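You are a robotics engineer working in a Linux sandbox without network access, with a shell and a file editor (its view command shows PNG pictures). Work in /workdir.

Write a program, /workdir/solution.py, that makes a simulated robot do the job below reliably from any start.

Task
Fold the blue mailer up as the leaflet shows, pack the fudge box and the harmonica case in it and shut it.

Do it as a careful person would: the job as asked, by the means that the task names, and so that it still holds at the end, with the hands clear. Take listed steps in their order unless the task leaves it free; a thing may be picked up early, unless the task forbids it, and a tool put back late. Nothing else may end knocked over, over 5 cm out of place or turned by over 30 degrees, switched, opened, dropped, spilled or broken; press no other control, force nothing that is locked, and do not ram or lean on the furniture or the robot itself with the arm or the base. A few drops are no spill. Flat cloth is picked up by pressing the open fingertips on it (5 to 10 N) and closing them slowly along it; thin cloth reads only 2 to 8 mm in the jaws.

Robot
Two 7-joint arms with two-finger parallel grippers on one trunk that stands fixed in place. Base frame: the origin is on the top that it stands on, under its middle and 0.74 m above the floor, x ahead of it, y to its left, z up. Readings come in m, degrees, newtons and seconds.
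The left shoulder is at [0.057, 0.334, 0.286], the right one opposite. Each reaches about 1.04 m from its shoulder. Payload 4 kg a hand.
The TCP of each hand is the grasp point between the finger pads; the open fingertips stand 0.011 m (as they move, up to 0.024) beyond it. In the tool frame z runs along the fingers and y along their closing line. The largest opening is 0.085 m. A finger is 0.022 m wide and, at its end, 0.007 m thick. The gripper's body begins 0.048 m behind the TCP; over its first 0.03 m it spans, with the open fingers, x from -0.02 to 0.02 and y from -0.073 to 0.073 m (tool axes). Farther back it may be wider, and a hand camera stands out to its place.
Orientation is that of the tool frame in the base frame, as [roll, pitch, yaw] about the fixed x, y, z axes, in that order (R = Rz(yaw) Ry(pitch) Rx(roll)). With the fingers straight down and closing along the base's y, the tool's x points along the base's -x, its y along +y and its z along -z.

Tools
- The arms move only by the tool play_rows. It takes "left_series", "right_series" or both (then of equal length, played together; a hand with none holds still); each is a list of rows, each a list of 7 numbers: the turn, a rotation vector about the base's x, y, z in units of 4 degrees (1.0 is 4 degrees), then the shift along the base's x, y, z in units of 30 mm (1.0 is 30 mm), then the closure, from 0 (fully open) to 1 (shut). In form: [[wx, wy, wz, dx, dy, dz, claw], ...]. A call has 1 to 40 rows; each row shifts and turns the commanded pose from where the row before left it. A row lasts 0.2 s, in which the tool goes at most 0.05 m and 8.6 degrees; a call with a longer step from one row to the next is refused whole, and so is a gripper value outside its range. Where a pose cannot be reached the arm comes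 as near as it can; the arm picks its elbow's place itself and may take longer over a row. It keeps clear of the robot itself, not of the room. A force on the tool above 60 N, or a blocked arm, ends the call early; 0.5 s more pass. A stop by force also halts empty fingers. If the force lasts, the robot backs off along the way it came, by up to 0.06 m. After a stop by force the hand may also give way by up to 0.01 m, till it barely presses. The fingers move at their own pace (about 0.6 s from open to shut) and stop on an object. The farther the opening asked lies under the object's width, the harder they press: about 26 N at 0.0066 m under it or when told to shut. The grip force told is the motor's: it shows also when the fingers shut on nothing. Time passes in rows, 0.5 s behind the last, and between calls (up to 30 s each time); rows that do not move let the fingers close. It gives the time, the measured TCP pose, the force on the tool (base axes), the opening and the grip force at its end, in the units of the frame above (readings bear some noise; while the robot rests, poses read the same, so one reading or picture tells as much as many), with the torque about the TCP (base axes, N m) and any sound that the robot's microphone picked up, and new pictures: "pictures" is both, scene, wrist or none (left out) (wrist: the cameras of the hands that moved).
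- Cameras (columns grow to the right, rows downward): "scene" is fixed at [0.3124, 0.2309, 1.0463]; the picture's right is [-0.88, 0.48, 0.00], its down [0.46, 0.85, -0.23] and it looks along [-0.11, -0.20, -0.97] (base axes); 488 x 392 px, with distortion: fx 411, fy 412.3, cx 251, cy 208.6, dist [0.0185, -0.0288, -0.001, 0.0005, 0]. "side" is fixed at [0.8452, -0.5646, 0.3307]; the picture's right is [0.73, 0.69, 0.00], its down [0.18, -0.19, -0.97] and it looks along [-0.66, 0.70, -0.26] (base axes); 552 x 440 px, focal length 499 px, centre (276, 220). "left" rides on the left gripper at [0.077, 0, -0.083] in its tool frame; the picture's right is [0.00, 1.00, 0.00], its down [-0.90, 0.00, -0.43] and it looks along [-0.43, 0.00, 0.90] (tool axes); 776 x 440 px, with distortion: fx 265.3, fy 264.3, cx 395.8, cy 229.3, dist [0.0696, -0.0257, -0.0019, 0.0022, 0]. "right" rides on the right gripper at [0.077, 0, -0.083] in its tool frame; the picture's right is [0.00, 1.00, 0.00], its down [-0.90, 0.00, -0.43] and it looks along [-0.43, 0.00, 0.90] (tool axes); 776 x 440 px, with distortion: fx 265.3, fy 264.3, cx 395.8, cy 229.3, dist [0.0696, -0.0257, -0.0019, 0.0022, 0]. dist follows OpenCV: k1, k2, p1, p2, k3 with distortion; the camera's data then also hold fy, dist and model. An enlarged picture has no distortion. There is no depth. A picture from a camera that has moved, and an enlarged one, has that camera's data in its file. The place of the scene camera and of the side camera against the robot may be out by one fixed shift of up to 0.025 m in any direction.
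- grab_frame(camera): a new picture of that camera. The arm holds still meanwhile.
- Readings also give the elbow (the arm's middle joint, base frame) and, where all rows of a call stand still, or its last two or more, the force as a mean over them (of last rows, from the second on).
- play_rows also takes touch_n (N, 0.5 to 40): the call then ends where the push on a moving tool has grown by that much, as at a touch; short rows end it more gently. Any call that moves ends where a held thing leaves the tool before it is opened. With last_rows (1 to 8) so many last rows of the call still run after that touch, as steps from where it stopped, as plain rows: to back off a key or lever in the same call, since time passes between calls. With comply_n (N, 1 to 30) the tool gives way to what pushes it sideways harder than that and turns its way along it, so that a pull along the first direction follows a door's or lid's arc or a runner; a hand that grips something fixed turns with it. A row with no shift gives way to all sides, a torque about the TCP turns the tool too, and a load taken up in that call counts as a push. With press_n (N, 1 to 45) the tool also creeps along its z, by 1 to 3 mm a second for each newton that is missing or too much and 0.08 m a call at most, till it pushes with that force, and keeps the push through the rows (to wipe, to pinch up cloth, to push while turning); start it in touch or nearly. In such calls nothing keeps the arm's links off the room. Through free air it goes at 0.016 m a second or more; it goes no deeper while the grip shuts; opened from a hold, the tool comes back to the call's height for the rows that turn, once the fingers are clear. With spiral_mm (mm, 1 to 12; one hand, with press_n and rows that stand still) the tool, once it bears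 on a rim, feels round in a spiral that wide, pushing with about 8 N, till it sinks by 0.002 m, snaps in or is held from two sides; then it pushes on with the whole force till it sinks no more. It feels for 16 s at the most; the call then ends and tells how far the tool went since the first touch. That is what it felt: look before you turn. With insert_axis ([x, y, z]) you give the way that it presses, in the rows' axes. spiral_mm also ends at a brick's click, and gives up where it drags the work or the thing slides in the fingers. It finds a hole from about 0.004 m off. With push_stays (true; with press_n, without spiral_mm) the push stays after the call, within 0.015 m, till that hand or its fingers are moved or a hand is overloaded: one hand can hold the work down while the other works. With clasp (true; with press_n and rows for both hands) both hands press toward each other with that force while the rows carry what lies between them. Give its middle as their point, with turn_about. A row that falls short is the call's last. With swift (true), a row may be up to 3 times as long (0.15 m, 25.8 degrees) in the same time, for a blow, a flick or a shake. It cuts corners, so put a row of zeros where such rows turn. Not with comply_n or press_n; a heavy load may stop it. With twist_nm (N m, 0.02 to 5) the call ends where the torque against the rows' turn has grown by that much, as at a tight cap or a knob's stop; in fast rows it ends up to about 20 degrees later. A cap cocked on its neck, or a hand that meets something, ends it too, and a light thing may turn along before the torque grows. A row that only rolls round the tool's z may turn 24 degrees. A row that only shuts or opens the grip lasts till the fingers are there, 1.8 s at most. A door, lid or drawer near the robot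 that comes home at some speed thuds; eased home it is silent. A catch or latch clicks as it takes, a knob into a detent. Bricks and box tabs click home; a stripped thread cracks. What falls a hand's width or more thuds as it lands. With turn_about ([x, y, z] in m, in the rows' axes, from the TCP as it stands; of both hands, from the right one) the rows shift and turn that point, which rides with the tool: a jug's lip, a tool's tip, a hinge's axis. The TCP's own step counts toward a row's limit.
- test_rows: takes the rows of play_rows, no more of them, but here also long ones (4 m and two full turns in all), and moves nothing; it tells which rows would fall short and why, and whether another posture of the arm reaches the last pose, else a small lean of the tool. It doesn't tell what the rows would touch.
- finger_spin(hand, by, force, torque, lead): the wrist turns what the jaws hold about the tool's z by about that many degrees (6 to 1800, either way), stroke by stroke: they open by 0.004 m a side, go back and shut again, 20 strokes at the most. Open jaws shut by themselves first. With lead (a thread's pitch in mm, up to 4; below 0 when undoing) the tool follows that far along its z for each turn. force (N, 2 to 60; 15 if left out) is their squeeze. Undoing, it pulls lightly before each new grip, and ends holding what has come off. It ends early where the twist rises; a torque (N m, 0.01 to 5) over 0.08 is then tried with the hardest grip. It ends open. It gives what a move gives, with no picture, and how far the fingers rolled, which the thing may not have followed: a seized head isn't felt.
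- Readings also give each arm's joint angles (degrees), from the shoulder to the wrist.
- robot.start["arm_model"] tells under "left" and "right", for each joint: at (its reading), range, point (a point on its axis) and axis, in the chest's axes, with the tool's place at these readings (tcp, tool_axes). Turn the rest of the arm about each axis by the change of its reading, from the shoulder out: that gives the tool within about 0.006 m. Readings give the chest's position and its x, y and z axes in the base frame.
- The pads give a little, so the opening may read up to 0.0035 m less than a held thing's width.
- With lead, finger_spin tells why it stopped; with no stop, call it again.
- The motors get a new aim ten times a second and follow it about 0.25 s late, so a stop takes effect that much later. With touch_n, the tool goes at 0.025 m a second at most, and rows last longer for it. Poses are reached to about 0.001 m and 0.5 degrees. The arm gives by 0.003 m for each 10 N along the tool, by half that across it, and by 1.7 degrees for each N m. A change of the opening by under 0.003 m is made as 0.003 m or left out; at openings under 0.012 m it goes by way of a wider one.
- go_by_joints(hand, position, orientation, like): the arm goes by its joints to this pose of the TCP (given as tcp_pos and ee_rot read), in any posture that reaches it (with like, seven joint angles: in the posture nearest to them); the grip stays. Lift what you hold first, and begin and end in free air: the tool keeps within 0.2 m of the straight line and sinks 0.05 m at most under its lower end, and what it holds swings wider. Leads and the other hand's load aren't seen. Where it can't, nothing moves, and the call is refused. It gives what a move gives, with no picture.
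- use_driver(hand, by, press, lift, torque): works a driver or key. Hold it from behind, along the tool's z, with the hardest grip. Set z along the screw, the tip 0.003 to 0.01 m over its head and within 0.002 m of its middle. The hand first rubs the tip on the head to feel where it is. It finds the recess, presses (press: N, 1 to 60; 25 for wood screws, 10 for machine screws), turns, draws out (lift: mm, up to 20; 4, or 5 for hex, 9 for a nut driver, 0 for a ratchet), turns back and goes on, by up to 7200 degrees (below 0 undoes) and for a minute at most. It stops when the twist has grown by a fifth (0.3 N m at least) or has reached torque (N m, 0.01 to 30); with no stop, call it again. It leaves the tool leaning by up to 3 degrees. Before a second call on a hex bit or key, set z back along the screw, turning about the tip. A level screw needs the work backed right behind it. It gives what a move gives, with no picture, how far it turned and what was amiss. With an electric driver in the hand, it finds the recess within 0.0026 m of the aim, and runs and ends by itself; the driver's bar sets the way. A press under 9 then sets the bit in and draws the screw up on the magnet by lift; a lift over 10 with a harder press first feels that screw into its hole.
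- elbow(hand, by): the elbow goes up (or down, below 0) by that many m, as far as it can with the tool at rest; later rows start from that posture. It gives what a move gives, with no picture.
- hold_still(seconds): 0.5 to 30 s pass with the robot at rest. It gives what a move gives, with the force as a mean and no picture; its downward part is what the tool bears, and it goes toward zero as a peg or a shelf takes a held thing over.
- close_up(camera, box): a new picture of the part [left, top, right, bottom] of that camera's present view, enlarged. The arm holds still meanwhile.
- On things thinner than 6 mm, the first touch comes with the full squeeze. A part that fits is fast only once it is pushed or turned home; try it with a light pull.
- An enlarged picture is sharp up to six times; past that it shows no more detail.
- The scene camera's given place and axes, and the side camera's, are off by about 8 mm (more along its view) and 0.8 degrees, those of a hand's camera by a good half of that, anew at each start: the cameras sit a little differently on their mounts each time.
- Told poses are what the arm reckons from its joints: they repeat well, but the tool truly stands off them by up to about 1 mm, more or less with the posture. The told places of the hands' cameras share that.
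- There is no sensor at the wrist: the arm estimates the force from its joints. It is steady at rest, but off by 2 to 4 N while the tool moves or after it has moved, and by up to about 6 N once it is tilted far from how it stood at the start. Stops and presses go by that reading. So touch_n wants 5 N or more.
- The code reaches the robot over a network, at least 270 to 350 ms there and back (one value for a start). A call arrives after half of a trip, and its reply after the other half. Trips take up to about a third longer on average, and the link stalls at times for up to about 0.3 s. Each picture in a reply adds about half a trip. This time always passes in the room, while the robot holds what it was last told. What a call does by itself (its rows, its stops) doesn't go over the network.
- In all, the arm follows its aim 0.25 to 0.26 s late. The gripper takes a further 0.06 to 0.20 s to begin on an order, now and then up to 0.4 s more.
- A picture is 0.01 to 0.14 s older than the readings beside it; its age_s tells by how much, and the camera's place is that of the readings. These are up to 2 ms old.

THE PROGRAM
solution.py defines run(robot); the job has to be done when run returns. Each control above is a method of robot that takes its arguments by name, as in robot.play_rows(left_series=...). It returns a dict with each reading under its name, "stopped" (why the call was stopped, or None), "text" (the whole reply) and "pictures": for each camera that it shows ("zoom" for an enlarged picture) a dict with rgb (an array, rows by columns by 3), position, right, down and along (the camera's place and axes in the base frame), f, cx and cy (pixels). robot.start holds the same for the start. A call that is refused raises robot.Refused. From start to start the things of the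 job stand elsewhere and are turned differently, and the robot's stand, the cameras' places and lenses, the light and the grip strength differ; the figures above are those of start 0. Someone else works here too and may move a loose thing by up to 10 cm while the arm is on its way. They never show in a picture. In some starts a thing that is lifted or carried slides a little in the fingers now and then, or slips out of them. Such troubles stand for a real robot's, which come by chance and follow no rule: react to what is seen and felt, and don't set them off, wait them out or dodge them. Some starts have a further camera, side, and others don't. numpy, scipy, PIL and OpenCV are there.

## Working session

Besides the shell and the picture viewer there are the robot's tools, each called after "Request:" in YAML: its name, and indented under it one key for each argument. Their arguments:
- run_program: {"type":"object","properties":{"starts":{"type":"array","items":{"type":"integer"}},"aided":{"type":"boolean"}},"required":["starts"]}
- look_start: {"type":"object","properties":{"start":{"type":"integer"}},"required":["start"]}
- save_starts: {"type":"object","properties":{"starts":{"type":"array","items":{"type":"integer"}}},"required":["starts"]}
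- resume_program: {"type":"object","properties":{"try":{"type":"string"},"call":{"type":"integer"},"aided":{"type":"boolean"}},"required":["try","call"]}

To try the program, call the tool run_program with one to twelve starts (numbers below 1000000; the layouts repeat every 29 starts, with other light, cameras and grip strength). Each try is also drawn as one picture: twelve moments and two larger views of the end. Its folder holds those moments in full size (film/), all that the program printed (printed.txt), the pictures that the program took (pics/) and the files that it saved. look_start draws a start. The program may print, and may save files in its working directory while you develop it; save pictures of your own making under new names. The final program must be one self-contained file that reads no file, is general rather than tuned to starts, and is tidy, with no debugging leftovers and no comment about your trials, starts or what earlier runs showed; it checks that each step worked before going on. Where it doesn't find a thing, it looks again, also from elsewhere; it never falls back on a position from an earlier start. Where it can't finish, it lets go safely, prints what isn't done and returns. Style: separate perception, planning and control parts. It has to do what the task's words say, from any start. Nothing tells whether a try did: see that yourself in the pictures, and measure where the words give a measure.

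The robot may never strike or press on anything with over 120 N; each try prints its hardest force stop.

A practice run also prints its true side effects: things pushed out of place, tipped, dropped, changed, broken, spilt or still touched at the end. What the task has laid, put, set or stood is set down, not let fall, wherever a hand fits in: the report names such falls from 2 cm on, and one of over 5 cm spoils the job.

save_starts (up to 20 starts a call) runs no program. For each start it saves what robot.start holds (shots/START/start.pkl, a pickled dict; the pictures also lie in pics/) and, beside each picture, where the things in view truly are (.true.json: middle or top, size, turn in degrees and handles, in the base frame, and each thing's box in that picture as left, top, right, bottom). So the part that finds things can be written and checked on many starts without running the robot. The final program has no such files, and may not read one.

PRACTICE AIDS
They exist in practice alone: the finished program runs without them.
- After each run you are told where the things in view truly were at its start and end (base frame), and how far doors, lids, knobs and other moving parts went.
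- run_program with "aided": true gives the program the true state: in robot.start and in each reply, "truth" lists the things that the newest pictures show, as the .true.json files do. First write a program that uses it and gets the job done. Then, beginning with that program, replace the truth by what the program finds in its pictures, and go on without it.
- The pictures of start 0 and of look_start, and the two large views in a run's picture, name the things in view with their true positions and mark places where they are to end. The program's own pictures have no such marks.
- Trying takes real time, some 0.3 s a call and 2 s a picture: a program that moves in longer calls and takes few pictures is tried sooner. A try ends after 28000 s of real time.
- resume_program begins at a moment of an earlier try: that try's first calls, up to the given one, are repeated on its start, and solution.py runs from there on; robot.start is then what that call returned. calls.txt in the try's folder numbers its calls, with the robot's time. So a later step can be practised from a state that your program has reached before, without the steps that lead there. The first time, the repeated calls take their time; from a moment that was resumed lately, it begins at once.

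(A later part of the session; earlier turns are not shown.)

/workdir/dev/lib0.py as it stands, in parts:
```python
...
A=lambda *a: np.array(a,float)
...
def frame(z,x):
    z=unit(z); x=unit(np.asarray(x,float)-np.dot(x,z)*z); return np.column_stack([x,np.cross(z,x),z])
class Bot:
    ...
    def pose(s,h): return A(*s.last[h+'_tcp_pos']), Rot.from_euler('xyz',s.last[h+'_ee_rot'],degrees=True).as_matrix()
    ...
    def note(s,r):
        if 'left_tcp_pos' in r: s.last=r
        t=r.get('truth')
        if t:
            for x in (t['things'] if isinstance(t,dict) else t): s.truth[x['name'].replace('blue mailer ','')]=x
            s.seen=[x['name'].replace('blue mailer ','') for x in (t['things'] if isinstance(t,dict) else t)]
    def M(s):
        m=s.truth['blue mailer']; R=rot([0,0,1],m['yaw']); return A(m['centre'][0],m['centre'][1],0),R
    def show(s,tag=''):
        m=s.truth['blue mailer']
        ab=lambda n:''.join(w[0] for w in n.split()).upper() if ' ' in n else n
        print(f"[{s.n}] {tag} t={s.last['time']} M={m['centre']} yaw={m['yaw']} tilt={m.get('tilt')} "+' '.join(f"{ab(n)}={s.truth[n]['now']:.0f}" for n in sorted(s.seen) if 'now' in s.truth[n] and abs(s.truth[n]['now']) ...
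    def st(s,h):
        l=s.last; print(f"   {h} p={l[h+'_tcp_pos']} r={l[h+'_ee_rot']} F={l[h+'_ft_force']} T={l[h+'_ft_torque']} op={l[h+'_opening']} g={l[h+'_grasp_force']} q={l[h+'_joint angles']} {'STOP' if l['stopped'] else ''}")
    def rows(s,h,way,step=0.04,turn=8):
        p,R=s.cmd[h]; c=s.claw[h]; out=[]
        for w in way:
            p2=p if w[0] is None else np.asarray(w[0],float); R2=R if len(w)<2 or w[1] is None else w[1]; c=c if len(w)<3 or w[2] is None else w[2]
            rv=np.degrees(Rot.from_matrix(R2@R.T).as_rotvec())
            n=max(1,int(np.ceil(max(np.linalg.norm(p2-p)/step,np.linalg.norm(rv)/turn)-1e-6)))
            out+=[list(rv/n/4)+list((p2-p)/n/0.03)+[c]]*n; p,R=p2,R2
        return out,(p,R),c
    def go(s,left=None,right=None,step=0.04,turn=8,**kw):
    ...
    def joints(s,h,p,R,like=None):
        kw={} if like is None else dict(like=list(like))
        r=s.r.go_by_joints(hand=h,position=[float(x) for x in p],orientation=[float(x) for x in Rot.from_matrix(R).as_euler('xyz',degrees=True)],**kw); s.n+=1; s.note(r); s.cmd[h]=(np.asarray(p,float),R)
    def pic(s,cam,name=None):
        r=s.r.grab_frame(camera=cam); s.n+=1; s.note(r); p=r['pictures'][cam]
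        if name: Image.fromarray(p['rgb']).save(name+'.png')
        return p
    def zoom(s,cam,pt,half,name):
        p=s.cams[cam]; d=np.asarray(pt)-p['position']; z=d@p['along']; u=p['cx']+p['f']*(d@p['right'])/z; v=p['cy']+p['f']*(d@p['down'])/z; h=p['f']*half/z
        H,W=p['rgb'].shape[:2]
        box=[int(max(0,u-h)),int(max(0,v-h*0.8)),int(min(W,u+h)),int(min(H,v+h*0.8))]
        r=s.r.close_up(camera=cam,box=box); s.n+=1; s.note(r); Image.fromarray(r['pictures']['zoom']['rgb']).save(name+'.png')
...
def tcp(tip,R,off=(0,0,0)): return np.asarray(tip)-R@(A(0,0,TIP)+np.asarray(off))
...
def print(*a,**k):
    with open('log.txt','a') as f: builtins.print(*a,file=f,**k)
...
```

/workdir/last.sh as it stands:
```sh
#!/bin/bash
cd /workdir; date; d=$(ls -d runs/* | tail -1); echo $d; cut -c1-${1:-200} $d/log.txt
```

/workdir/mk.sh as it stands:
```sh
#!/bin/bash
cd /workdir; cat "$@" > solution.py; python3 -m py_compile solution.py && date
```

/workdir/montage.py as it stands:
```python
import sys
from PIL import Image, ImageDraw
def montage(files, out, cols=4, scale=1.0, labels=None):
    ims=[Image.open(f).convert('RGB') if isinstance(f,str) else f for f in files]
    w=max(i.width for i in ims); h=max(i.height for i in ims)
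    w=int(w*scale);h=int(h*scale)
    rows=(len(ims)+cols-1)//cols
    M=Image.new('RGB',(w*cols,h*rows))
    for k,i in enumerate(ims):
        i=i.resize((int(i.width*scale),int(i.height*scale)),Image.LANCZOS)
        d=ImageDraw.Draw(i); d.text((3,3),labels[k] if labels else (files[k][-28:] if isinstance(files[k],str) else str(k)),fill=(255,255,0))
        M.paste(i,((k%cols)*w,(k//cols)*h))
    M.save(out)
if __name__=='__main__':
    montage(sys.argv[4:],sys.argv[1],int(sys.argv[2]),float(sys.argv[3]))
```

Request:
run_program:
  starts: [12]
  aided: true

```text
start 12: the program ran to its end; ended at 40 s after 17 calls; force stops 0; side effects: gift box is still touched; picture: runs/007_start12/film.png
truly, at the start (base frame, m): blue mailer middle [0.217, -0.021, 0.002], turned 88.0 degrees; fudge box middle [0.185, -0.355, 0.011], turned 39.0 degrees; blue mailer inside top [0.213, -0.021, 0.003], turned 88.0 degrees; harmonica case middle [0.286, 0.326, 0.011], turned 147.0 degrees; blue mailer left front ear middle [0.299, -0.132, 0.002], turned to -0.0 degrees (shut 90.0, open 0.0); blue mailer right front ear middle [0.305, 0.085, 0.002], turned to -0.0 degrees (shut 90.0, open 0.0); blue mailer left inner wall middle [0.212, -0.213, 0.002], turned to 0.0 degrees (shut 90.0, open 0.0); blue mailer left wall top middle [0.213, -0.178, 0.002], turned to 0.0 degrees (shut 90.0, open 0.0); blue mailer right inner wall middle [0.223, 0.171, 0.002], turned to 0.0 degrees (shut 90.0, open 0.0); blue mailer right wall top middle [0.222, 0.136, 0.002], turned to 0.0 degrees (shut 90.0, open 0.0); blue mailer right outer wall middle [0.221, 0.1, 0.002], turned to -0.0 degrees (shut 90.0, open 0.0); blue mailer front wall middle [0.303, -0.024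, 0.002], turned to 0.0 degrees (shut 90.0, open 0.0); blue mailer left outer wall middle [0.214, -0.142, 0.002], turned to -0.0 degrees (shut 90.0, open 0.0); blue mailer right back ear middle [0.135, 0.09, 0.002], turned to 0.0 degrees (shut 90.0, open 0.0); blue mailer left back ear middle [0.129, -0.127, 0.002], turned to 0.0 degrees (shut 90.0, open 0.0)
truly, at the end (base frame, m): blue mailer middle [0.215, -0.021, 0.002], turned 88.0 degrees; fudge box middle [0.185, -0.355, 0.011], turned 39.0 degrees; blue mailer inside top [0.211, -0.021, 0.003], turned 88.0 degrees; harmonica case middle [0.286, 0.326, 0.011], turned 147.0 degrees; blue mailer right outer wall middle [0.22, 0.1, 0.002], turned to 0.0 degrees (shut 90.0, open 0.0); blue mailer right back ear middle [0.135, 0.091, 0.002], turned to 0.0 degrees (shut 90.0, open 0.0); blue mailer front wall middle [0.301, -0.025, 0.002], turned to 0.1 degrees (shut 90.0, open 0.0); blue mailer left front ear middle [0.296, -0.133, 0.002], turned to 0.0 degrees (shut 90.0, open 0.0); blue mailer right wall top middle [0.222, 0.136, 0.002], turned to -0.0 degrees (shut 90.0, open 0.0); blue mailer back wall middle [0.129, -0.017, 0.002], turned to 0.0 degrees (shut 90.0, open 0.0); blue mailer right front ear middle [0.305, 0.084, 0.002], turned to 0.0 degrees (shut 90.0, open 0.0); blue mailer right inner wall middle [0.223, 0.171, 0.002], turned to -0.0 degrees (shut 90.0, open 0.0); blue mailer left outer wall middle [0.21, -0.142, 0.002], turned to 0.0 degrees (shut 90.0, open 0.0); blue mailer right lid wing middle [0.048, 0.087, 0.002], turned to 0.0 degrees (shut 90.0, open 0.0); blue mailer left wall top middle [0.209, -0.178, 0.002], turned to -0.0 degrees (shut 90.0, open 0.0); blue mailer lid middle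 [0.044, -0.014, 0.002], turned to -0.0 degrees (shut 90.0, open 0.0)
truly, parts that move: blue mailer left front ear turns from 90 (shut) to 0 (open) degrees: -0 at the start, -0 to -0 on the way, 0 at the end; blue mailer right front ear turns from 90 (shut) to 0 (open) degrees: -0 at the start, -0 to -0 on the way, 0 at the end; blue mailer left inner wall turns from 90 (shut) to 0 (open) degrees: 0 at the start, 0 to 0 on the way, 0 at the end; blue mailer left wall top turns from 90 (shut) to 0 (open) degrees: 0 at the start, 0 to 0 on the way, -0 at the end; blue mailer right inner wall turns from 90 (shut) to 0 (open) degrees: 0 at the start, 0 to 0 on the way, -0 at the end; blue mailer right wall top turns from 90 (shut) to 0 (open) degrees: 0 at the start, 0 to 0 on the way, -0 at the end; blue mailer right outer wall turns from 90 (shut) to 0 (open) degrees: -0 at the start, -0 to -0 on the way, 0 at the end; blue mailer front wall turns from 90 (shut) to 0 (open) degrees: 0 at the start, 0 to 0.1 on the way, 0.1 at the end
```

```bash
cd /workdir; ./last.sh 130; d=$(ls -d runs/* | tail -1); python3 montage.py v/a.png 3 0.8 $d/z*.png
```

```text
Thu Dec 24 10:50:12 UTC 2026
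runs/007_start12
[0] start t=0.0 M=[0.217, -0.021, 0.002] yaw=88.0 tilt=0 
   STOP stopped in row 8 (left hand): the force on the tool changed by as much
   left p=[0.1965, 0.0497, 0.0275] r=[-179.7, 8.0, 177.9] F=[0.0, 1.3, 18.4] T=[0.17, 0.17, -0.14] op=0.0 g=25.0 q=[58.0, 34.0, -1
   STOP stopped in row 9 (right hand): the force on the tool changed by as muc
   right p=[0.3506, -0.0753, 0.0239] r=[178.0, -0.2, -92.1] F=[0.2, 0.0, 1.9] T=[0.07, 0.06, -0.07] op=0.0 g=26.7 q=[62.0, 41.1, 3
   right p=[0.3507, -0.0755, 0.0238] r=[178.1, 0.0, -92.1] F=[1.1, 2.1, 3.3] T=[0.07, 0.02, -0.08] op=0.0 g=26.3 q=[61.8, 41.0, 31
   right p=[0.3397, -0.0753, 0.0237] r=[178.1, -0.2, -92.2] F=[3.7, -0.9, 3.0] T=[0.16, 0.2, -0.15] op=0.0 g=26.7 q=[63.0, 40.5, 3
[8] edge t=28.5 M=[0.216, -0.021, 0.002] yaw=88.0 tilt=0 
   right p=[0.3382, -0.0749, 0.026] r=[178.0, -0.1, -92.1] F=[1.7, 0.7, -0.1] T=[-0.12, 0.36, -0.12] op=0.0 g=26.5 q=[63.3, 40.1, 
[10] lift3 t=30.4 M=[0.215, -0.021, 0.002] yaw=88.0 tilt=0 
   right p=[0.3385, -0.0752, 0.0294] r=[178.0, -0.1, -92.1] F=[0.3, 1.3, -0.5] T=[-0.14, -0.1, 0.0] op=0.0 g=27.0 q=[63.6, 39.7, 3
[11] lift6 t=31.8 M=[0.215, -0.021, 0.002] yaw=88.0 tilt=0 
   right p=[0.3374, -0.0751, 0.0339] r=[178.0, -0.1, -92.1] F=[0.5, 1.7, -1.1] T=[-0.04, -0.06, 0.01] op=0.0 g=26.7 q=[64.1, 39.1,
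[12] lift10 t=33.2 M=[0.215, -0.021, 0.002] yaw=88.0 tilt=0 
   right p=[0.3351, -0.075, 0.0452] r=[178.0, -0.1, -92.1] F=[-0.1, 1.8, -1.6] T=[-0.06, 0.18, -0.31] op=0.0 g=26.6 q=[65.4, 37.6,
[14] lift20 t=35.5 M=[0.215, -0.021, 0.002] yaw=88.0 tilt=0 
   right p=[0.3297, -0.0749, 0.0554] r=[178.0, -0.1, -92.1] F=[0.8, 2.8, -1.7] T=[-0.37, 0.09, -0.06] op=0.0 g=26.4 q=[66.9, 36.1,
[15] lift30 t=37.3 M=[0.215, -0.021, 0.002] yaw=88.0 tilt=0 
   right p=[0.3202, -0.0745, 0.068] r=[178.0, -0.2, -92.1] F=[1.0, 1.0, -0.7] T=[-0.28, 0.1, -0.06] op=0.0 g=26.4 q=[69.3, 34.0, 3
[16] lift45 t=39.3 M=[0.215, -0.021, 0.002] yaw=88.0 tilt=0 
```

```bash
cd /workdir; cat > dev/e4.py <<'E'
def run(robot):
    b=Bot(robot); b.cams=robot.start['pictures']; b.show('start')
    o,R=b.M(); W=lambda x,y,z:o+R@A(x,y,z)
    s,c=sd,cd
    D=frame(R@A(0,-s(12),-c(12)),R@A(0,1,0))
    b.go(left=[(tcp(W(-0.03,0.02,0.15),D),D,1),(tcp(W(-0.03,0.02,0.015),D),D,1)],right=(None,None,1))
    b.go(left=(tcp(W(-0.03,0.02,-0.01),D),),step=0.002,touch_n=5)
    b.go(left=[(b.cmd['left'][0]-A(0,0,0.007),)]+[(None,)]*3); b.st('left')
    T=frame(R@A(0,s(4),-c(4)),R@A(-1,0,0))
    b.joints('right',tcp(W(-0.03,-0.135,0.1),T),T)
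    b.go(right=[(tcp(W(-0.03,-0.135,0.012),T),T)])
    b.go(right=(tcp(W(-0.03,-0.135,-0.01),T),T),step=0.002,touch_n=5); b.st('right')
    q=b.pose('right')[0]-A(0,0,0.0006)
    b.go(right=[(q,)]+[(None,)]*3); b.st('right')
    b.go(right=[(q+R@A(0,0.015,0),)]+[(None,)]*3,step=0.002); b.st('right'); b.show('edge')
    b.zoom('side',W(-0.03,-0.09,0.03),0.1,f'z0')
    q=b.cmd['right'][0]
    L=0.064
    for a in (2,4,6,10,20,30,45):
        b.go(right=[(q+R@A(0,L*(1-c(a)),L*s(a)),)]+[(None,)]*2,step=0.005); b.st('right'); b.show(f'lift{a}')
        if a in(10,45): b.zoom('side',W(-0.03,-0.09,0.03),0.1,f'z{a}')
E
./mk.sh dev/lib0.py dev/e4.py
```

```text
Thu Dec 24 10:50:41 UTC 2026
```

Request:
run_program:
  starts: [12]
  aided: true

```text
start 12: the program ran to its end; ended at 41 s after 18 calls; force stops 0; side effects: gift box is still touched; picture: runs/008_start12/film.png
truly, at the start (base frame, m): blue mailer middle [0.217, -0.021, 0.002], turned 88.0 degrees; fudge box middle [0.185, -0.355, 0.011], turned 39.0 degrees; blue mailer inside top [0.213, -0.021, 0.003], turned 88.0 degrees; harmonica case middle [0.286, 0.326, 0.011], turned 147.0 degrees; blue mailer left front ear middle [0.299, -0.132, 0.002], turned to -0.0 degrees (shut 90.0, open 0.0); blue mailer right front ear middle [0.305, 0.085, 0.002], turned to -0.0 degrees (shut 90.0, open 0.0); blue mailer left inner wall middle [0.212, -0.213, 0.002], turned to 0.0 degrees (shut 90.0, open 0.0); blue mailer left wall top middle [0.213, -0.178, 0.002], turned to 0.0 degrees (shut 90.0, open 0.0); blue mailer right inner wall middle [0.223, 0.171, 0.002], turned to 0.0 degrees (shut 90.0, open 0.0); blue mailer right wall top middle [0.222, 0.136, 0.002], turned to 0.0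 degrees (shut 90.0, open 0.0); blue mailer right outer wall middle [0.221, 0.1, 0.002], turned to -0.0 degrees (shut 90.0, open 0.0); blue mailer front wall middle [0.303, -0.024, 0.002], turned to 0.0 degrees (shut 90.0, open 0.0); blue mailer left outer wall middle [0.214, -0.142, 0.002], turned to -0.0 degrees (shut 90.0, open 0.0); blue mailer right back ear middle [0.135, 0.09, 0.002], turned to 0.0 degrees (shut 90.0, open 0.0); blue mailer left back ear middle [0.129, -0.127, 0.002], turned to 0.0 degrees (shut 90.0, open 0.0)
truly, at the end (base frame, m): blue mailer middle [0.213, -0.021, 0.002], turned 88.0 degrees; fudge box middle [0.185, -0.355, 0.011], turned 39.0 degrees; blue mailer inside top [0.209, -0.021, 0.003], turned 88.0 degrees; harmonica case middle [0.286, 0.326, 0.011], turned 147.0 degrees; blue mailer front wall middle [0.299, -0.024, 0.002], turned to -0.0 degrees (shut 90.0, open 0.0); blue mailer back wall middle [0.126, -0.018, 0.002], turned to 0.0 degrees (shut 90.0, open 0.0); blue mailer left outer wall middle [0.209, -0.142, 0.002], turned to 0.0 degrees (shut 90.0, open 0.0); blue mailer left back ear middle [0.124, -0.127, 0.002], turned to 0.0 degrees (shut 90.0, open 0.0); blue mailer left front ear middle [0.294, -0.133, 0.002], turned to 0.0 degrees (shut 90.0, open 0.0); blue mailer left wall top middle [0.207, -0.178, 0.002], turned to -0.0 degrees (shut 90.0, open 0.0); blue mailer right front ear middle [0.301, 0.085, 0.002], turned to 0.0 degrees (shut 90.0, open 0.0); blue mailer right outer wall middle [0.217, 0.1, 0.002], turned to 0.0 degrees (shut 90.0, open 0.0); blue mailer right back ear middle [0.131, 0.09, 0.002], turned to 0.0 degrees (shut 90.0, open 0.0); blue mailer lid middle [0.041, -0.016, 0.002], turned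 to -0.0 degrees (shut 90.0, open 0.0); blue mailer left inner wall middle [0.206, -0.213, 0.002], turned to -0.0 degrees (shut 90.0, open 0.0); blue mailer left lid wing middle [0.038, -0.116, 0.002], turned to 0.0 degrees (shut 90.0, open 0.0)
truly, parts that move: blue mailer left front ear turns from 90 (shut) to 0 (open) degrees: -0 at the start, -0 to -0 on the way, 0 at the end; blue mailer right front ear turns from 90 (shut) to 0 (open) degrees: -0 at the start, -0 to -0 on the way, 0 at the end; blue mailer left inner wall turns from 90 (shut) to 0 (open) degrees: 0 at the start, 0 to 0 on the way, -0 at the end; blue mailer left wall top turns from 90 (shut) to 0 (open) degrees: 0 at the start, 0 to 0 on the way, -0 at the end; blue mailer right inner wall turns from 90 (shut) to 0 (open) degrees: 0 at the start, 0 to 0 on the way, 0 at the end; blue mailer right wall top turns from 90 (shut) to 0 (open) degrees: 0 at the start, 0 to 0 on the way, 0 at the end; blue mailer right outer wall turns from 90 (shut) to 0 (open) degrees: -0 at the start, -0 to -0 on the way, 0 at the end; blue mailer front wall turns from 90 (shut) to 0 (open) degrees: 0 at the start, 0 to 0 on the way, -0 at the end
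```

```bash
cd /workdir; ./last.sh 90; d=$(ls -d runs/* | tail -1); python3 montage.py v/a.png 3 0.8 $d/z*.png
```

```text
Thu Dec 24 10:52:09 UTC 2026
runs/008_start12
[0] start t=0.0 M=[0.217, -0.021, 0.002] yaw=88.0 tilt=0 
   STOP stopped in row 7 (left hand): the force on the tool changed by as much
   left p=[0.1905, -0.0503, 0.028] r=[-179.9, 12.0, 178.0] F=[-1.0, 3.0, 16.3] T=[0.17, 0.
   STOP stopped in row 9 (right hand): the force on the tool changed by as muc
   right p=[0.3527, -0.056, 0.0238] r=[176.1, -0.2, -92.0] F=[0.7, -0.4, 0.3] T=[0.0, 0.17
   right p=[0.3526, -0.0559, 0.0238] r=[176.1, -0.1, -92.0] F=[0.5, -0.5, 2.0] T=[-0.01, 0
   right p=[0.3388, -0.0546, 0.0238] r=[176.3, -0.1, -92.1] F=[4.7, -0.1, 2.5] T=[0.14, 0.
[8] edge t=28.7 M=[0.214, -0.021, 0.002] yaw=88.0 tilt=0 
   right p=[0.3371, -0.0549, 0.0255] r=[176.1, -0.2, -92.0] F=[0.7, 1.0, 1.5] T=[-0.13, 0.
[10] lift2 t=30.6 M=[0.213, -0.021, 0.002] yaw=88.0 tilt=0 
   right p=[0.3371, -0.0551, 0.0273] r=[176.1, -0.2, -92.0] F=[-0.6, 0.9, -0.8] T=[-0.08, 
[11] lift4 t=32.0 M=[0.213, -0.021, 0.002] yaw=88.0 tilt=0 
   right p=[0.3372, -0.0552, 0.03] r=[176.1, -0.2, -92.0] F=[0.2, 1.1, -0.8] T=[-0.18, 0.0
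[12] lift6 t=33.3 M=[0.213, -0.021, 0.002] yaw=88.0 tilt=0 
   right p=[0.3361, -0.0553, 0.034] r=[176.1, -0.2, -92.0] F=[-0.2, 0.6, 0.1] T=[-0.12, -0
[13] lift10 t=34.7 M=[0.213, -0.021, 0.002] yaw=88.0 tilt=0 
   right p=[0.3332, -0.0548, 0.0449] r=[176.1, -0.2, -92.0] F=[0.1, 1.7, -1.6] T=[-0.27, 0
[15] lift20 t=37.0 M=[0.213, -0.021, 0.002] yaw=88.0 tilt=0 
   right p=[0.3287, -0.0544, 0.0554] r=[176.1, -0.1, -92.0] F=[1.0, 1.2, -1.0] T=[-0.13, 0
[16] lift30 t=38.8 M=[0.213, -0.021, 0.002] yaw=88.0 tilt=0 
   right p=[0.3188, -0.0539, 0.0684] r=[176.1, -0.2, -92.0] F=[0.8, 1.2, -1.6] T=[-0.06, 0
[17] lift45 t=40.8 M=[0.213, -0.021, 0.002] yaw=88.0 tilt=0 
```

View /workdir/v/a.png

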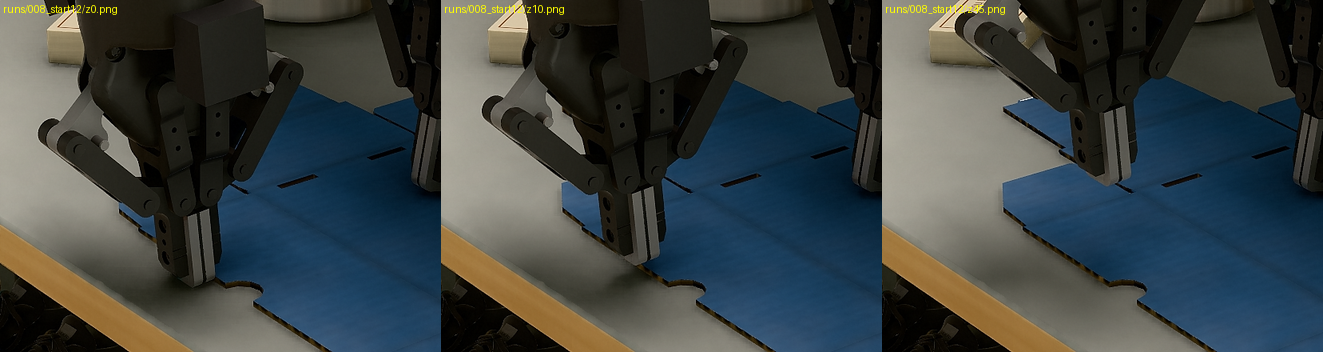

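```bash
cd /workdir; cat runs/008_start12/calls.txt | head -12; cat > dev/e5.py <<'E'
def run(robot):
    b=Bot(robot); b.st('left'); b.st('right'); print(robot.start.keys())
    b.go(right=[(None,)]*3); b.st('left'); b.st('right')
    b.go(left=[(None,)]*3); b.st('left'); b.st('right')
    b.pic('left','l'); b.show()
E
./mk.sh dev/lib0.py dev/e5.py
```

```text
1 3.4 s play_rows
2 5.7 s play_rows
3 7.3 s play_rows
4 20.1 s go_by_joints
5 21.6 s play_rows
6 24.1 s play_rows
7 25.7 s play_rows
8 28.7 s play_rows
9 28.9 s close_up
10 30.6 s play_rows
11 32.0 s play_rows
12 33.3 s play_rows
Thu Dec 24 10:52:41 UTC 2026
```

Request:
resume_program:
  try: "008_start12"
  call: 7
  aided: true

```text
start 12: the program ran to its end; ended at 29 s after 3 calls; force stops 0; side effects: gift box is still touched; picture: runs/009_start12/film.png
truly, at the start (base frame, m): blue mailer middle [0.217, -0.021, 0.002], turned 88.0 degrees; fudge box middle [0.185, -0.355, 0.011], turned 39.0 degrees; blue mailer inside top [0.213, -0.021, 0.003], turned 88.0 degrees; harmonica case middle [0.286, 0.326, 0.011], turned 147.0 degrees; blue mailer left front ear middle [0.299, -0.132, 0.002], turned to -0.0 degrees (shut 90.0, open 0.0); blue mailer right front ear middle [0.305, 0.085, 0.002], turned to -0.0 degrees (shut 90.0, open 0.0); blue mailer left inner wall middle [0.212, -0.213, 0.002], turned to 0.0 degrees (shut 90.0, open 0.0); blue mailer left wall top middle [0.213, -0.178, 0.002], turned to 0.0 degrees (shut 90.0, open 0.0); blue mailer right inner wall middle [0.223, 0.171, 0.002], turned to 0.0 degrees (shut 90.0, open 0.0); blue mailer right wall top middle [0.222, 0.136, 0.002], turned to 0.0 degrees (shut 90.0, open 0.0); blue mailer right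 outer wall middle [0.221, 0.1, 0.002], turned to -0.0 degrees (shut 90.0, open 0.0); blue mailer front wall middle [0.303, -0.024, 0.002], turned to 0.0 degrees (shut 90.0, open 0.0); blue mailer left outer wall middle [0.214, -0.142, 0.002], turned to -0.0 degrees (shut 90.0, open 0.0); blue mailer right back ear middle [0.135, 0.09, 0.002], turned to 0.0 degrees (shut 90.0, open 0.0); blue mailer left back ear middle [0.129, -0.127, 0.002], turned to 0.0 degrees (shut 90.0, open 0.0)
truly, at the end (base frame, m): blue mailer middle [0.217, -0.021, 0.002], turned 88.0 degrees; fudge box middle [0.185, -0.355, 0.011], turned 39.0 degrees; blue mailer inside top [0.213, -0.021, 0.003], turned 88.0 degrees; harmonica case middle [0.286, 0.326, 0.011], turned 147.0 degrees; blue mailer front wall middle [0.303, -0.024, 0.002], turned to -0.0 degrees (shut 90.0, open 0.0); blue mailer back wall middle [0.131, -0.019, 0.002], turned to 0.0 degrees (shut 90.0, open 0.0); blue mailer left front ear middle [0.299, -0.133, 0.002], turned to 0.0 degrees (shut 90.0, open 0.0); blue mailer left outer wall middle [0.214, -0.142, 0.002], turned to 0.0 degrees (shut 90.0, open 0.0); blue mailer left back ear middle [0.129, -0.128, 0.002], turned to 0.0 degrees (shut 90.0, open 0.0); blue mailer left wall top middle [0.213, -0.178, 0.002], turned to -0.0 degrees (shut 90.0, open 0.0); blue mailer right front ear middle [0.305, 0.085, 0.002], turned to -0.0 degrees (shut 90.0, open 0.0); blue mailer lid middle [0.046, -0.016, 0.002], turned to -0.0 degrees (shut 90.0, open 0.0); blue mailer right back ear middle [0.135, 0.09, 0.002], turned to 0.0 degrees (shut 90.0, open 0.0); blue mailer right outer wall middle [0.221, 0.1, 0.002], turned to 0.0 degrees (shut 90.0, open 0.0); blue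 mailer left lid wing middle [0.043, -0.117, 0.002], turned to 0.0 degrees (shut 90.0, open 0.0); blue mailer left inner wall middle [0.212, -0.213, 0.002], turned to -0.0 degrees (shut 90.0, open 0.0)
truly, parts that move: blue mailer left front ear turns from 90 (shut) to 0 (open) degrees: -0 at the start, -0 to -0 on the way, 0 at the end; blue mailer right front ear turns from 90 (shut) to 0 (open) degrees: -0 at the start, -0 to -0 on the way, -0 at the end; blue mailer left inner wall turns from 90 (shut) to 0 (open) degrees: 0 at the start, 0 to 0 on the way, -0 at the end; blue mailer left wall top turns from 90 (shut) to 0 (open) degrees: 0 at the start, 0 to 0 on the way, -0 at the end; blue mailer right inner wall turns from 90 (shut) to 0 (open) degrees: 0 at the start, 0 to 0 on the way, 0 at the end; blue mailer right wall top turns from 90 (shut) to 0 (open) degrees: 0 at the start, 0 to 0 on the way, 0 at the end; blue mailer right outer wall turns from 90 (shut) to 0 (open) degrees: -0 at the start, -0 to -0 on the way, 0 at the end; blue mailer front wall turns from 90 (shut) to 0 (open) degrees: 0 at the start, 0 to 0 on the way, -0 at the end
```

```bash
cd /workdir; ./last.sh 600
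```

```text
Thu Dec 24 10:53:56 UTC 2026
runs/009_start12
   left p=[0.1905, -0.0504, 0.0286] r=[-180.0, 11.9, 178.0] F=[-0.8, -0.5, 0.8] T=[0.14, -0.22, -0.11] op=0.0 g=25.3 q=[62.7, 40.7, -24.2, 117.8, 54.5, 34.2, 52.1] 
   right p=[0.3526, -0.0556, 0.0239] r=[176.1, -0.1, -92.0] F=[0.5, -0.5, 2.0] T=[-0.01, 0.2, -0.28] op=0.0 g=26.0 q=[62.7, 42.7, 31.7, 113.2, -39.1, 38.8, -96.7] 
dict_keys(['stopped', 'text', 'time', 'left_tcp_pos', 'left_ee_rot', 'left_ft_force', 'left_mean force', 'left_ft_torque', 'left_opening', 'left_grasp_force', 'left_joint angles', 'left_elbow', 'right_tcp_pos', 'right_ee_rot', 'right_ft_force', 'right_mean force', 'right_ft_torque', 'right_opening', 'right_grasp_force', 'right_joint angles', 'right_elbow', "right joints allow a turn about the tool's z of", 'chest position', 'chest axes', 'truth', 'pictures', 'arm_model'])
   left p=[0.1905, -0.0504, 0.0286] r=[-180.0, 11.9, 178.0] F=[-0.8, -0.3, 0.9] T=[0.13, -0.21, -0.11] op=0.0 g=24.4 q=[62.7, 40.7, -24.2, 117.8, 54.5, 34.2, 52.1] 
   right p=[0.3526, -0.0556, 0.0239] r=[176.1, -0.1, -92.0] F=[0.7, -0.6, 2.0] T=[0.0, 0.22, -0.29] op=0.0 g=25.9 q=[62.7, 42.7, 31.7, 113.2, -39.1, 38.8, -96.7] 
   left p=[0.1905, -0.0504, 0.0286] r=[-180.0, 11.9, 178.0] F=[-0.7, -0.4, 0.7] T=[0.15, -0.18, -0.1] op=0.0 g=24.8 q=[62.7, 40.7, -24.2, 117.8, 54.5, 34.2, 52.1] 
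   right p=[0.3526, -0.0556, 0.0239] r=[176.1, -0.1, -92.0] F=[0.5, -0.3, 1.9] T=[-0.05, 0.2, -0.28] op=0.0 g=26.4 q=[62.7, 42.7, 31.7, 113.2, -39.1, 38.8, -96.7] 
[3]  t=28.4 M=[0.217, -0.021, 0.002] yaw=88.0 tilt=0 
```

```bash
cd /workdir; python3 - <<'E'
s=open('dev/lib0.py').read()
s=s.replace("    def rows(s,",'''    def f(s):
        l=s.last; return ' | '.join(f"{h[0]} p={np.round(A(*l[h+'_tcp_pos'])*1000,1).tolist()} F={l[h+'_ft_force']}" for h in ('left','right'))
    def rows(s,''',1)
s=s.replace('''def show(s,tag=''):''','''def show(s,tag='',f=True):''').replace('''if 'now' in s.truth[n] and abs(s.truth[n]['now'])>0.6))''','''if 'now' in s.truth[n] and abs(s.truth[n]['now'])>0.6), ('  '+s.f()) if f else '')''')
s=s.replace('''t={s.last['time']} M={m['centre']} yaw={m['yaw']} tilt={m.get('tilt')} "''','''t={s.last['time']:.0f} M={[round(x*1000) for x in m['centre']]} {m['yaw']:.0f}/{m.get('tilt')} "''')
open('dev/lib0.py','w').write(s)
E
cat > dev/e4.py <<'E'
def run(robot):
    b=Bot(robot); b.cams=robot.start['pictures']; b.show('start')
    o,R=b.M(); W=lambda x,y,z:o+R@A(x,y,z)
    s,c=sd,cd
    T=frame(R@A(0,s(4),-c(4)),R@A(-1,0,0))
    D=frame(R@A(0,-s(8),-c(8)),R@A(0,1,0))
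    b.go(left=[(tcp(W(0.07,0.02,0.15),D),D,1),(tcp(W(0.07,0.02,0.015),D),D,1)],right=[(tcp(W(-0.06,-0.135,0.2),T),T,1),(tcp(W(-0.06,-0.135,0.012),T),T)])
    b.go(left=(tcp(W(0.07,0.02,-0.01),D),),step=0.002,touch_n=5)
    b.go(left=[(b.cmd['left'][0]-A(0,0,0.007),)]+[(None,)]*3); b.show()
    b.go(right=(tcp(W(-0.06,-0.135,-0.01),T),T),step=0.002,touch_n=5); b.show()
    q=b.pose('right')[0]-A(0,0,0.0003)
    b.go(right=[(q,),(q+R@A(0,0.0125,0),)]+[(None,)]*3,step=0.002); b.show('edge')
    q=b.cmd['right'][0]
    L=0.064
    for a in (2,4,6,10,20):
        b.go(right=[(q+R@A(0,L*(1-c(a)),L*s(a)),)]+[(None,)]*2,step=0.005); b.show(f'lift{a}')
    b.zoom('side',W(-0.03,-0.09,0.03),0.1,f'z20')
    if b.truth['front wall']['now']<5: return
    # tip's leading edge under the wall
    def at(a,r=0.05,t=20):
        T=frame(R@A(0,s(t),-c(t)),R@A(-1,0,0))
        p=W(-0.06,-0.054-r*c(a)-0.0015*s(a),0.0015+r*s(a)-0.0015*c(a))
        return (tcp(p+R@A(0,-0.007*c(t),-0.007*s(t)),T),T)
    for a in (30,45,60,75,90,105,120,135):
        t=max(15,a-60)
        b.go(right=[at(a,0.06 if a<40 else 0.05,t)]+[(None,)]*2,step=0.005); b.show(f'fold{a}')
        if a in (60,90,120,135):
            b.go(right=[at(x,0.05,max(15,x-60)) for x in range(a-10,a-55,-10) if x>25]+[(None,)]*2,step=0.01); b.show(f'  back')
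            b.go(right=[at(x,0.05,max(15,x-60)) for x in range(a-40,a,10) if x>25],step=0.01)
    b.zoom('side',W(-0.03,-0.09,0.03),0.1,f'z135')
    b.go(right=[at(x,0.05,max(15,x-60)) for x in range(125,40,-10)]); b.show()
    for k in range(3):
        b.note(robot.hold_still(seconds=10)); b.show('wait')
E
./mk.sh dev/lib0.py dev/e4.py
```

```text
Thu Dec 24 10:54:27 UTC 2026
```

Request:
run_program:
  starts: [12]
  aided: true

```text
start 12: the program ran to its end; ended at 22 s after 11 calls; force stops 0; side effects: gift box is still touched; picture: runs/010_start12/film.png
truly, at the start (base frame, m): blue mailer middle [0.217, -0.021, 0.002], turned 88.0 degrees; fudge box middle [0.185, -0.355, 0.011], turned 39.0 degrees; blue mailer inside top [0.213, -0.021, 0.003], turned 88.0 degrees; harmonica case middle [0.286, 0.326, 0.011], turned 147.0 degrees; blue mailer left front ear middle [0.299, -0.132, 0.002], turned to -0.0 degrees (shut 90.0, open 0.0); blue mailer right front ear middle [0.305, 0.085, 0.002], turned to -0.0 degrees (shut 90.0, open 0.0); blue mailer left inner wall middle [0.212, -0.213, 0.002], turned to 0.0 degrees (shut 90.0, open 0.0); blue mailer left wall top middle [0.213, -0.178, 0.002], turned to 0.0 degrees (shut 90.0, open 0.0); blue mailer right inner wall middle [0.223, 0.171, 0.002], turned to 0.0 degrees (shut 90.0, open 0.0); blue mailer right wall top middle [0.222, 0.136, 0.002], turned to 0.0 degrees (shut 90.0, open 0.0); blue mailer right outer wall middle [0.221, 0.1, 0.002], turned to -0.0 degrees (shut 90.0, open 0.0); blue mailer front wall middle [0.303, -0.024, 0.002], turned to 0.0 degrees (shut 90.0, open 0.0); blue mailer left outer wall middle [0.214, -0.142, 0.002], turned to -0.0 degrees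 (shut 90.0, open 0.0); blue mailer right back ear middle [0.135, 0.09, 0.002], turned to 0.0 degrees (shut 90.0, open 0.0); blue mailer left back ear middle [0.129, -0.127, 0.002], turned to 0.0 degrees (shut 90.0, open 0.0)
truly, at the end (base frame, m): blue mailer middle [0.215, -0.021, 0.002], turned 88.0 degrees; fudge box middle [0.185, -0.355, 0.011], turned 39.0 degrees; blue mailer inside top [0.211, -0.021, 0.003], turned 88.0 degrees; harmonica case middle [0.286, 0.326, 0.011], turned 147.0 degrees; blue mailer right outer wall middle [0.221, 0.099, 0.002], turned to 0.0 degrees (shut 90.0, open 0.0); blue mailer left front ear middle [0.296, -0.134, 0.002], turned to 0.0 degrees (shut 90.0, open 0.0); blue mailer right back ear middle [0.135, 0.091, 0.002], turned to 0.0 degrees (shut 90.0, open 0.0); blue mailer front wall middle [0.301, -0.025, 0.002], turned to 0.0 degrees (shut 90.0, open 0.0); blue mailer right wall top middle [0.222, 0.135, 0.002], turned to -0.0 degrees (shut 90.0, open 0.0); blue mailer back wall middle [0.129, -0.018, 0.002], turned to 0.0 degrees (shut 90.0, open 0.0); blue mailer right front ear middle [0.305, 0.084, 0.002], turned to 0.0 degrees (shut 90.0, open 0.0); blue mailer right inner wall middle [0.224, 0.17, 0.002], turned to -0.0 degrees (shut 90.0, open 0.0); blue mailer left outer wall middle [0.21, -0.142, 0.002], turned to 0.0 degrees (shut 90.0, open 0.0); blue mailer right lid wing middle [0.048, 0.087, 0.002], turned to 0.0 degrees (shut 90.0, open 0.0); blue mailer left wall top middle [0.209, -0.178, 0.002], turned to -0.0 degrees (shut 90.0, open 0.0); blue mailer lid middle [0.044, -0.014, 0.002], turned to -0.0 degrees (shut 90.0, open 0.0)
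truly, parts that move: blue mailer left front ear turns from 90 (shut) to 0 (open) degrees: -0 at the start, -0 to -0 on the way, 0 at the end; blue mailer right front ear turns from 90 (shut) to 0 (open) degrees: -0 at the start, -0 to -0 on the way, 0 at the end; blue mailer left inner wall turns from 90 (shut) to 0 (open) degrees: 0 at the start, 0 to 0 on the way, 0 at the end; blue mailer left wall top turns from 90 (shut) to 0 (open) degrees: 0 at the start, 0 to 0 on the way, -0 at the end; blue mailer right inner wall turns from 90 (shut) to 0 (open) degrees: 0 at the start, 0 to 0 on the way, -0 at the end; blue mailer right wall top turns from 90 (shut) to 0 (open) degrees: 0 at the start, 0 to 0 on the way, -0 at the end; blue mailer right outer wall turns from 90 (shut) to 0 (open) degrees: -0 at the start, -0 to -0 on the way, 0 at the end; blue mailer front wall turns from 90 (shut) to 0 (open) degrees: 0 at the start, 0 to 0 on the way, 0 at the end
```

```bash
cd /workdir; ./last.sh 190; d=$(ls -d runs/* | tail -1); python3 montage.py v/a.png 3 0.8 $d/z*.png
```

```text
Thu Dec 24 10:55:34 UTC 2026
runs/010_start12
[0] start t=0 M=[217, -21, 2] 88/0    l p=[432.7, 156.0, 303.5] F=[0.0, 0.0, 0.0] | r p=[454.8, -296.8, 244.7] F=[0.0, 0.0, 0.0]
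   STOP stopped in row 8 (left hand): the force on the tool changed by as much
[3]  t=8 M=[217, -21, 2] 88/0    l p=[196.1, 50.2, 27.3] F=[1.6, 2.5, 20.9] | r p=[351.5, -85.8, 36.6] F=[-1.1, 1.0, -0.8]
   STOP stopped in row 9 (right hand): the force on the tool changed by as muc
[4]  t=11 M=[217, -21, 2] 88/0    l p=[196.1, 50.2, 27.8] F=[-0.6, -0.1, 2.3] | r p=[351.0, -85.8, 23.9] F=[-0.5, 1.9, 0.3]
[5] edge t=14 M=[216, -21, 2] 88/0    l p=[196.1, 50.1, 27.9] F=[-1.1, -0.2, 2.6] | r p=[339.0, -85.1, 23.9] F=[1.6, -0.1, 1.1]
[6] lift2 t=15 M=[215, -21, 2] 88/0    l p=[196.0, 50.1, 27.8] F=[-1.2, -0.3, 2.7] | r p=[338.6, -84.9, 25.8] F=[-0.1, 0.5, -2.1]
[7] lift4 t=16 M=[215, -21, 2] 88/0    l p=[196.0, 50.1, 27.8] F=[-1.2, -0.3, 2.7] | r p=[338.6, -85.0, 28.0] F=[0.4, 1.2, -0.4]
[8] lift6 t=18 M=[215, -21, 2] 88/0    l p=[196.0, 50.1, 27.8] F=[-1.0, -0.3, 2.6] | r p=[338.6, -84.9, 30.0] F=[-0.2, 1.6, -1.1]
[9] lift10 t=19 M=[215, -21, 2] 88/0    l p=[196.0, 50.1, 27.8] F=[-1.1, -0.3, 2.7] | r p=[338.2, -85.0, 34.7] F=[-0.3, 1.3, -2.2]
[10] lift20 t=21 M=[215, -21, 2] 88/0    l p=[196.1, 50.1, 27.8] F=[-1.4, -0.4, 2.6] | r p=[334.5, -84.8, 45.8] F=[0.3, 1.9, -1.9]
```

```bash
cd /workdir; python3 - <<'E'
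s=open('dev/e4.py').read()
s=s.replace('''    b.go(left=(tcp(W(0.07,0.02,-0.01),D),),step=0.002,touch_n=5)
    b.go(left=[(b.cmd['left'][0]-A(0,0,0.007),)]+[(None,)]*3); b.show()
''','''    r=b.go(left=[(None,)]*6,press_n=20,push_stays=True); b.show(); print(r['text'][-400:])
''').replace("tcp(W(0.07,0.02,0.015),D)","tcp(W(0.07,0.02,0.008),D)")
open('dev/e4.py','w').write(s)
E
./mk.sh dev/lib0.py dev/e4.py
```

```text
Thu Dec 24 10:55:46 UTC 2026
```

Request:
run_program:
  starts: [12]
  aided: true

```text
start 12: the program ran to its end; ended at 20 s after 10 calls; force stops 0; side effects: gift box is still touched; picture: runs/011_start12/film.png
truly, at the start (base frame, m): blue mailer middle [0.217, -0.021, 0.002], turned 88.0 degrees; fudge box middle [0.185, -0.355, 0.011], turned 39.0 degrees; blue mailer inside top [0.213, -0.021, 0.003], turned 88.0 degrees; harmonica case middle [0.286, 0.326, 0.011], turned 147.0 degrees; blue mailer left front ear middle [0.299, -0.132, 0.002], turned to -0.0 degrees (shut 90.0, open 0.0); blue mailer right front ear middle [0.305, 0.085, 0.002], turned to -0.0 degrees (shut 90.0, open 0.0); blue mailer left inner wall middle [0.212, -0.213, 0.002], turned to 0.0 degrees (shut 90.0, open 0.0); blue mailer left wall top middle [0.213, -0.178, 0.002], turned to 0.0 degrees (shut 90.0, open 0.0); blue mailer right inner wall middle [0.223, 0.171, 0.002], turned to 0.0 degrees (shut 90.0, open 0.0); blue mailer right wall top middle [0.222, 0.136, 0.002], turned to 0.0 degrees (shut 90.0, open 0.0); blue mailer right outer wall middle [0.221, 0.1, 0.002], turned to -0.0 degrees (shut 90.0, open 0.0); blue mailer front wall middle [0.303, -0.024, 0.002], turned to 0.0 degrees (shut 90.0, open 0.0); blue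 mailer left outer wall middle [0.214, -0.142, 0.002], turned to -0.0 degrees (shut 90.0, open 0.0); blue mailer right back ear middle [0.135, 0.09, 0.002], turned to 0.0 degrees (shut 90.0, open 0.0); blue mailer left back ear middle [0.129, -0.127, 0.002], turned to 0.0 degrees (shut 90.0, open 0.0)
truly, at the end (base frame, m): blue mailer middle [0.217, -0.021, 0.002], turned 88.0 degrees; fudge box middle [0.185, -0.355, 0.011], turned 39.0 degrees; blue mailer inside top [0.213, -0.021, 0.003], turned 88.0 degrees; harmonica case middle [0.286, 0.326, 0.011], turned 147.0 degrees; blue mailer right outer wall middle [0.221, 0.1, 0.002], turned to 0.0 degrees (shut 90.0, open 0.0); blue mailer left front ear middle [0.299, -0.132, 0.002], turned to -0.0 degrees (shut 90.0, open 0.0); blue mailer right back ear middle [0.135, 0.09, 0.002], turned to 0.0 degrees (shut 90.0, open 0.0); blue mailer front wall middle [0.303, -0.024, 0.002], turned to -0.0 degrees (shut 90.0, open 0.0); blue mailer right wall top middle [0.222, 0.136, 0.002], turned to -0.0 degrees (shut 90.0, open 0.0); blue mailer back wall middle [0.131, -0.019, 0.002], turned to 0.0 degrees (shut 90.0, open 0.0); blue mailer right front ear middle [0.305, 0.085, 0.002], turned to 0.0 degrees (shut 90.0, open 0.0); blue mailer right inner wall middle [0.223, 0.171, 0.002], turned to -0.0 degrees (shut 90.0, open 0.0); blue mailer left outer wall middle [0.214, -0.142, 0.002], turned to -0.0 degrees (shut 90.0, open 0.0); blue mailer right lid wing middle [0.049, 0.085, 0.002], turned to 0.0 degrees (shut 90.0, open 0.0); blue mailer left wall top middle [0.213, -0.178, 0.002], turned to -0.0 degrees (shut 90.0, open 0.0); blue mailer lid middle [0.046, -0.016, 0.002], turned to -0.0 degrees (shut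 90.0, open 0.0)
truly, parts that move: blue mailer left front ear turns from 90 (shut) to 0 (open) degrees: -0 at the start, -0 to -0 on the way, -0 at the end; blue mailer right front ear turns from 90 (shut) to 0 (open) degrees: -0 at the start, -0 to -0 on the way, 0 at the end; blue mailer left inner wall turns from 90 (shut) to 0 (open) degrees: 0 at the start, 0 to 0 on the way, 0 at the end; blue mailer left wall top turns from 90 (shut) to 0 (open) degrees: 0 at the start, 0 to 0 on the way, -0 at the end; blue mailer right inner wall turns from 90 (shut) to 0 (open) degrees: 0 at the start, 0 to 0 on the way, -0 at the end; blue mailer right wall top turns from 90 (shut) to 0 (open) degrees: 0 at the start, 0 to 0 on the way, -0 at the end; blue mailer right outer wall turns from 90 (shut) to 0 (open) degrees: -0 at the start, -0 to -0 on the way, 0 at the end; blue mailer front wall turns from 90 (shut) to 0 (open) degrees: 0 at the start, 0 to 0 on the way, -0 at the end
```

```bash
cd /workdir; ./last.sh 190; d=$(ls -d runs/* | tail -1); python3 montage.py v/a.png 3 0.8 $d/z*.png
```

```text
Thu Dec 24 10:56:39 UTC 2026
runs/011_start12
[0] start t=0 M=[217, -21, 2] 88/0    l p=[432.7, 156.0, 303.5] F=[0.0, 0.0, 0.0] | r p=[454.8, -296.8, 244.7] F=[0.0, 0.0, 0.0]
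[2]  t=6 M=[217, -21, 2] 88/0    l p=[196.6, 49.6, 27.5] F=[-2.1, 2.5, 18.7] | r p=[352.0, -85.2, 36.2] F=[-0.7, 0.7, -0.6]
ght_mean force: [-0.71, 0.85, -0.61]
right_ft_torque: [-0.04, -0.08, -0.11]
right_opening: 0.0
right_grasp_force: 26.9
right_joint angles: [-5.9, 74.2, -83.2, 114.1, 74.2, 76.3, 163.0]
right_elbow: [0.4601, -0.382, 0.4069]
left joints allow a turn about the tool's z of: [140.0, -360.0]
chest position: [-0.0002, -0.0001, 0.2856]
chest axes: [[1.0, 0.0, 0.0001], [0.0, 1.0, 0.0], [-0.0001, 0.0, 1.0]]
   STOP stopped in row 8 (right hand): the force on the tool changed by as muc
[3]  t=9 M=[217, -21, 2] 88/0    l p=[196.6, 49.6, 27.5] F=[-2.0, 2.4, 18.5] | r p=[351.1, -85.5, 24.3] F=[-0.1, 1.0, 0.2]
[4] edge t=12 M=[217, -21, 2] 88/0    l p=[196.6, 49.6, 27.5] F=[-2.0, 2.3, 18.5] | r p=[339.7, -84.7, 25.8] F=[2.3, 0.2, 3.5]
[5] lift2 t=13 M=[217, -21, 2] 88/0    l p=[196.6, 49.6, 27.5] F=[-1.9, 2.2, 18.5] | r p=[339.6, -84.6, 26.2] F=[0.0, 0.8, 1.5]
[6] lift4 t=14 M=[217, -21, 2] 88/0    l p=[196.6, 49.5, 27.5] F=[-1.9, 2.3, 18.4] | r p=[339.7, -84.7, 28.3] F=[-0.1, 0.9, -1.3]
[7] lift6 t=16 M=[217, -21, 2] 88/0    l p=[196.6, 49.5, 27.5] F=[-1.9, 2.3, 18.5] | r p=[338.6, -84.3, 30.5] F=[0.7, 1.0, -2.1]
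[8] lift10 t=17 M=[217, -21, 2] 88/0    l p=[196.6, 49.5, 27.5] F=[-1.9, 2.4, 18.6] | r p=[338.4, -85.0, 34.2] F=[0.2, 1.7, -1.9]
[9] lift20 t=19 M=[217, -21, 2] 88/0    l p=[196.6, 49.5, 27.5] F=[-1.9, 2.3, 18.5] | r p=[335.1, -84.7, 45.5] F=[-0.5, 1.0, -1.2]
```

```bash
cd /workdir; cat >> dev/lib0.py <<'E'
def tipz(w): return -0.033+np.sqrt(0.0575**2-(w/2-0.0055)**2)
E
cat > dev/e6.py <<'E'
def run(robot):
    b=Bot(robot); b.cams=robot.start['pictures']; b.show('start')
    o,R=b.M(); W=lambda x,y,z:o+R@A(x,y,z)
    s,c=sd,cd
    w=0.05; cl=1-w/0.085
    D=frame(R@A(0,-s(8),-c(8)),R@A(0,1,0))
    def pose(t,p):
        T=frame(R@A(0,s(t),-c(t)),R@A(-1,0,0)); sg=-np.sign(T[:,1]@R[:,1])
        return (p-T@A(0,sg*w/2,tipz(w)),T,cl)
    b.go(left=[(tcp(W(0.075,0.03,0.15),D),D,1),(tcp(W(0.075,0.03,0.008),D),D,1)],right=[pose(10,W(-0.06,-0.128,0.2)),pose(10,W(-0.06,-0.128,0.05))])
    r=b.go(left=[(None,)]*6,press_n=20,push_stays=True); b.show(); b.st('right')
    L=0.064
    for t in (35,22,10):
        b.go(right=[pose(t,W(-0.06,-0.128,0.03)),pose(t,W(-0.06,-0.128,0.008))])
        b.go(right=pose(t,W(-0.06,-0.128,-0.006)),step=0.002,touch_n=5); 
        q=b.pose('right')[0]-A(0,0,0.0005); print('tilt',t,'edge z at touch',(b.pose('right')[0]-pose(t,W(0,0,0))[0])[2])
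        b.go(right=[(q,),(q+R@A(0,0.012,0),)]+[(None,)]*3,step=0.002); b.show('edge')
        b.zoom('side',W(-0.06,-0.118,0.015),0.05,f'z{t}')
        q=b.cmd['right'][0]
        for a in (3,8,15):
            b.go(right=[(q+R@A(0,L*(1-c(a)),L*s(a)),)]+[(None,)]*2,step=0.005); b.show(f'lift{a}')
        b.go(right=[(b.cmd['right'][0]+R@A(0,-0.012,0),)]); b.show('off')
        if b.truth['front wall']['now']>2: break
E
./mk.sh dev/lib0.py dev/e6.py
```

```text
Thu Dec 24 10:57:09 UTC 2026
```

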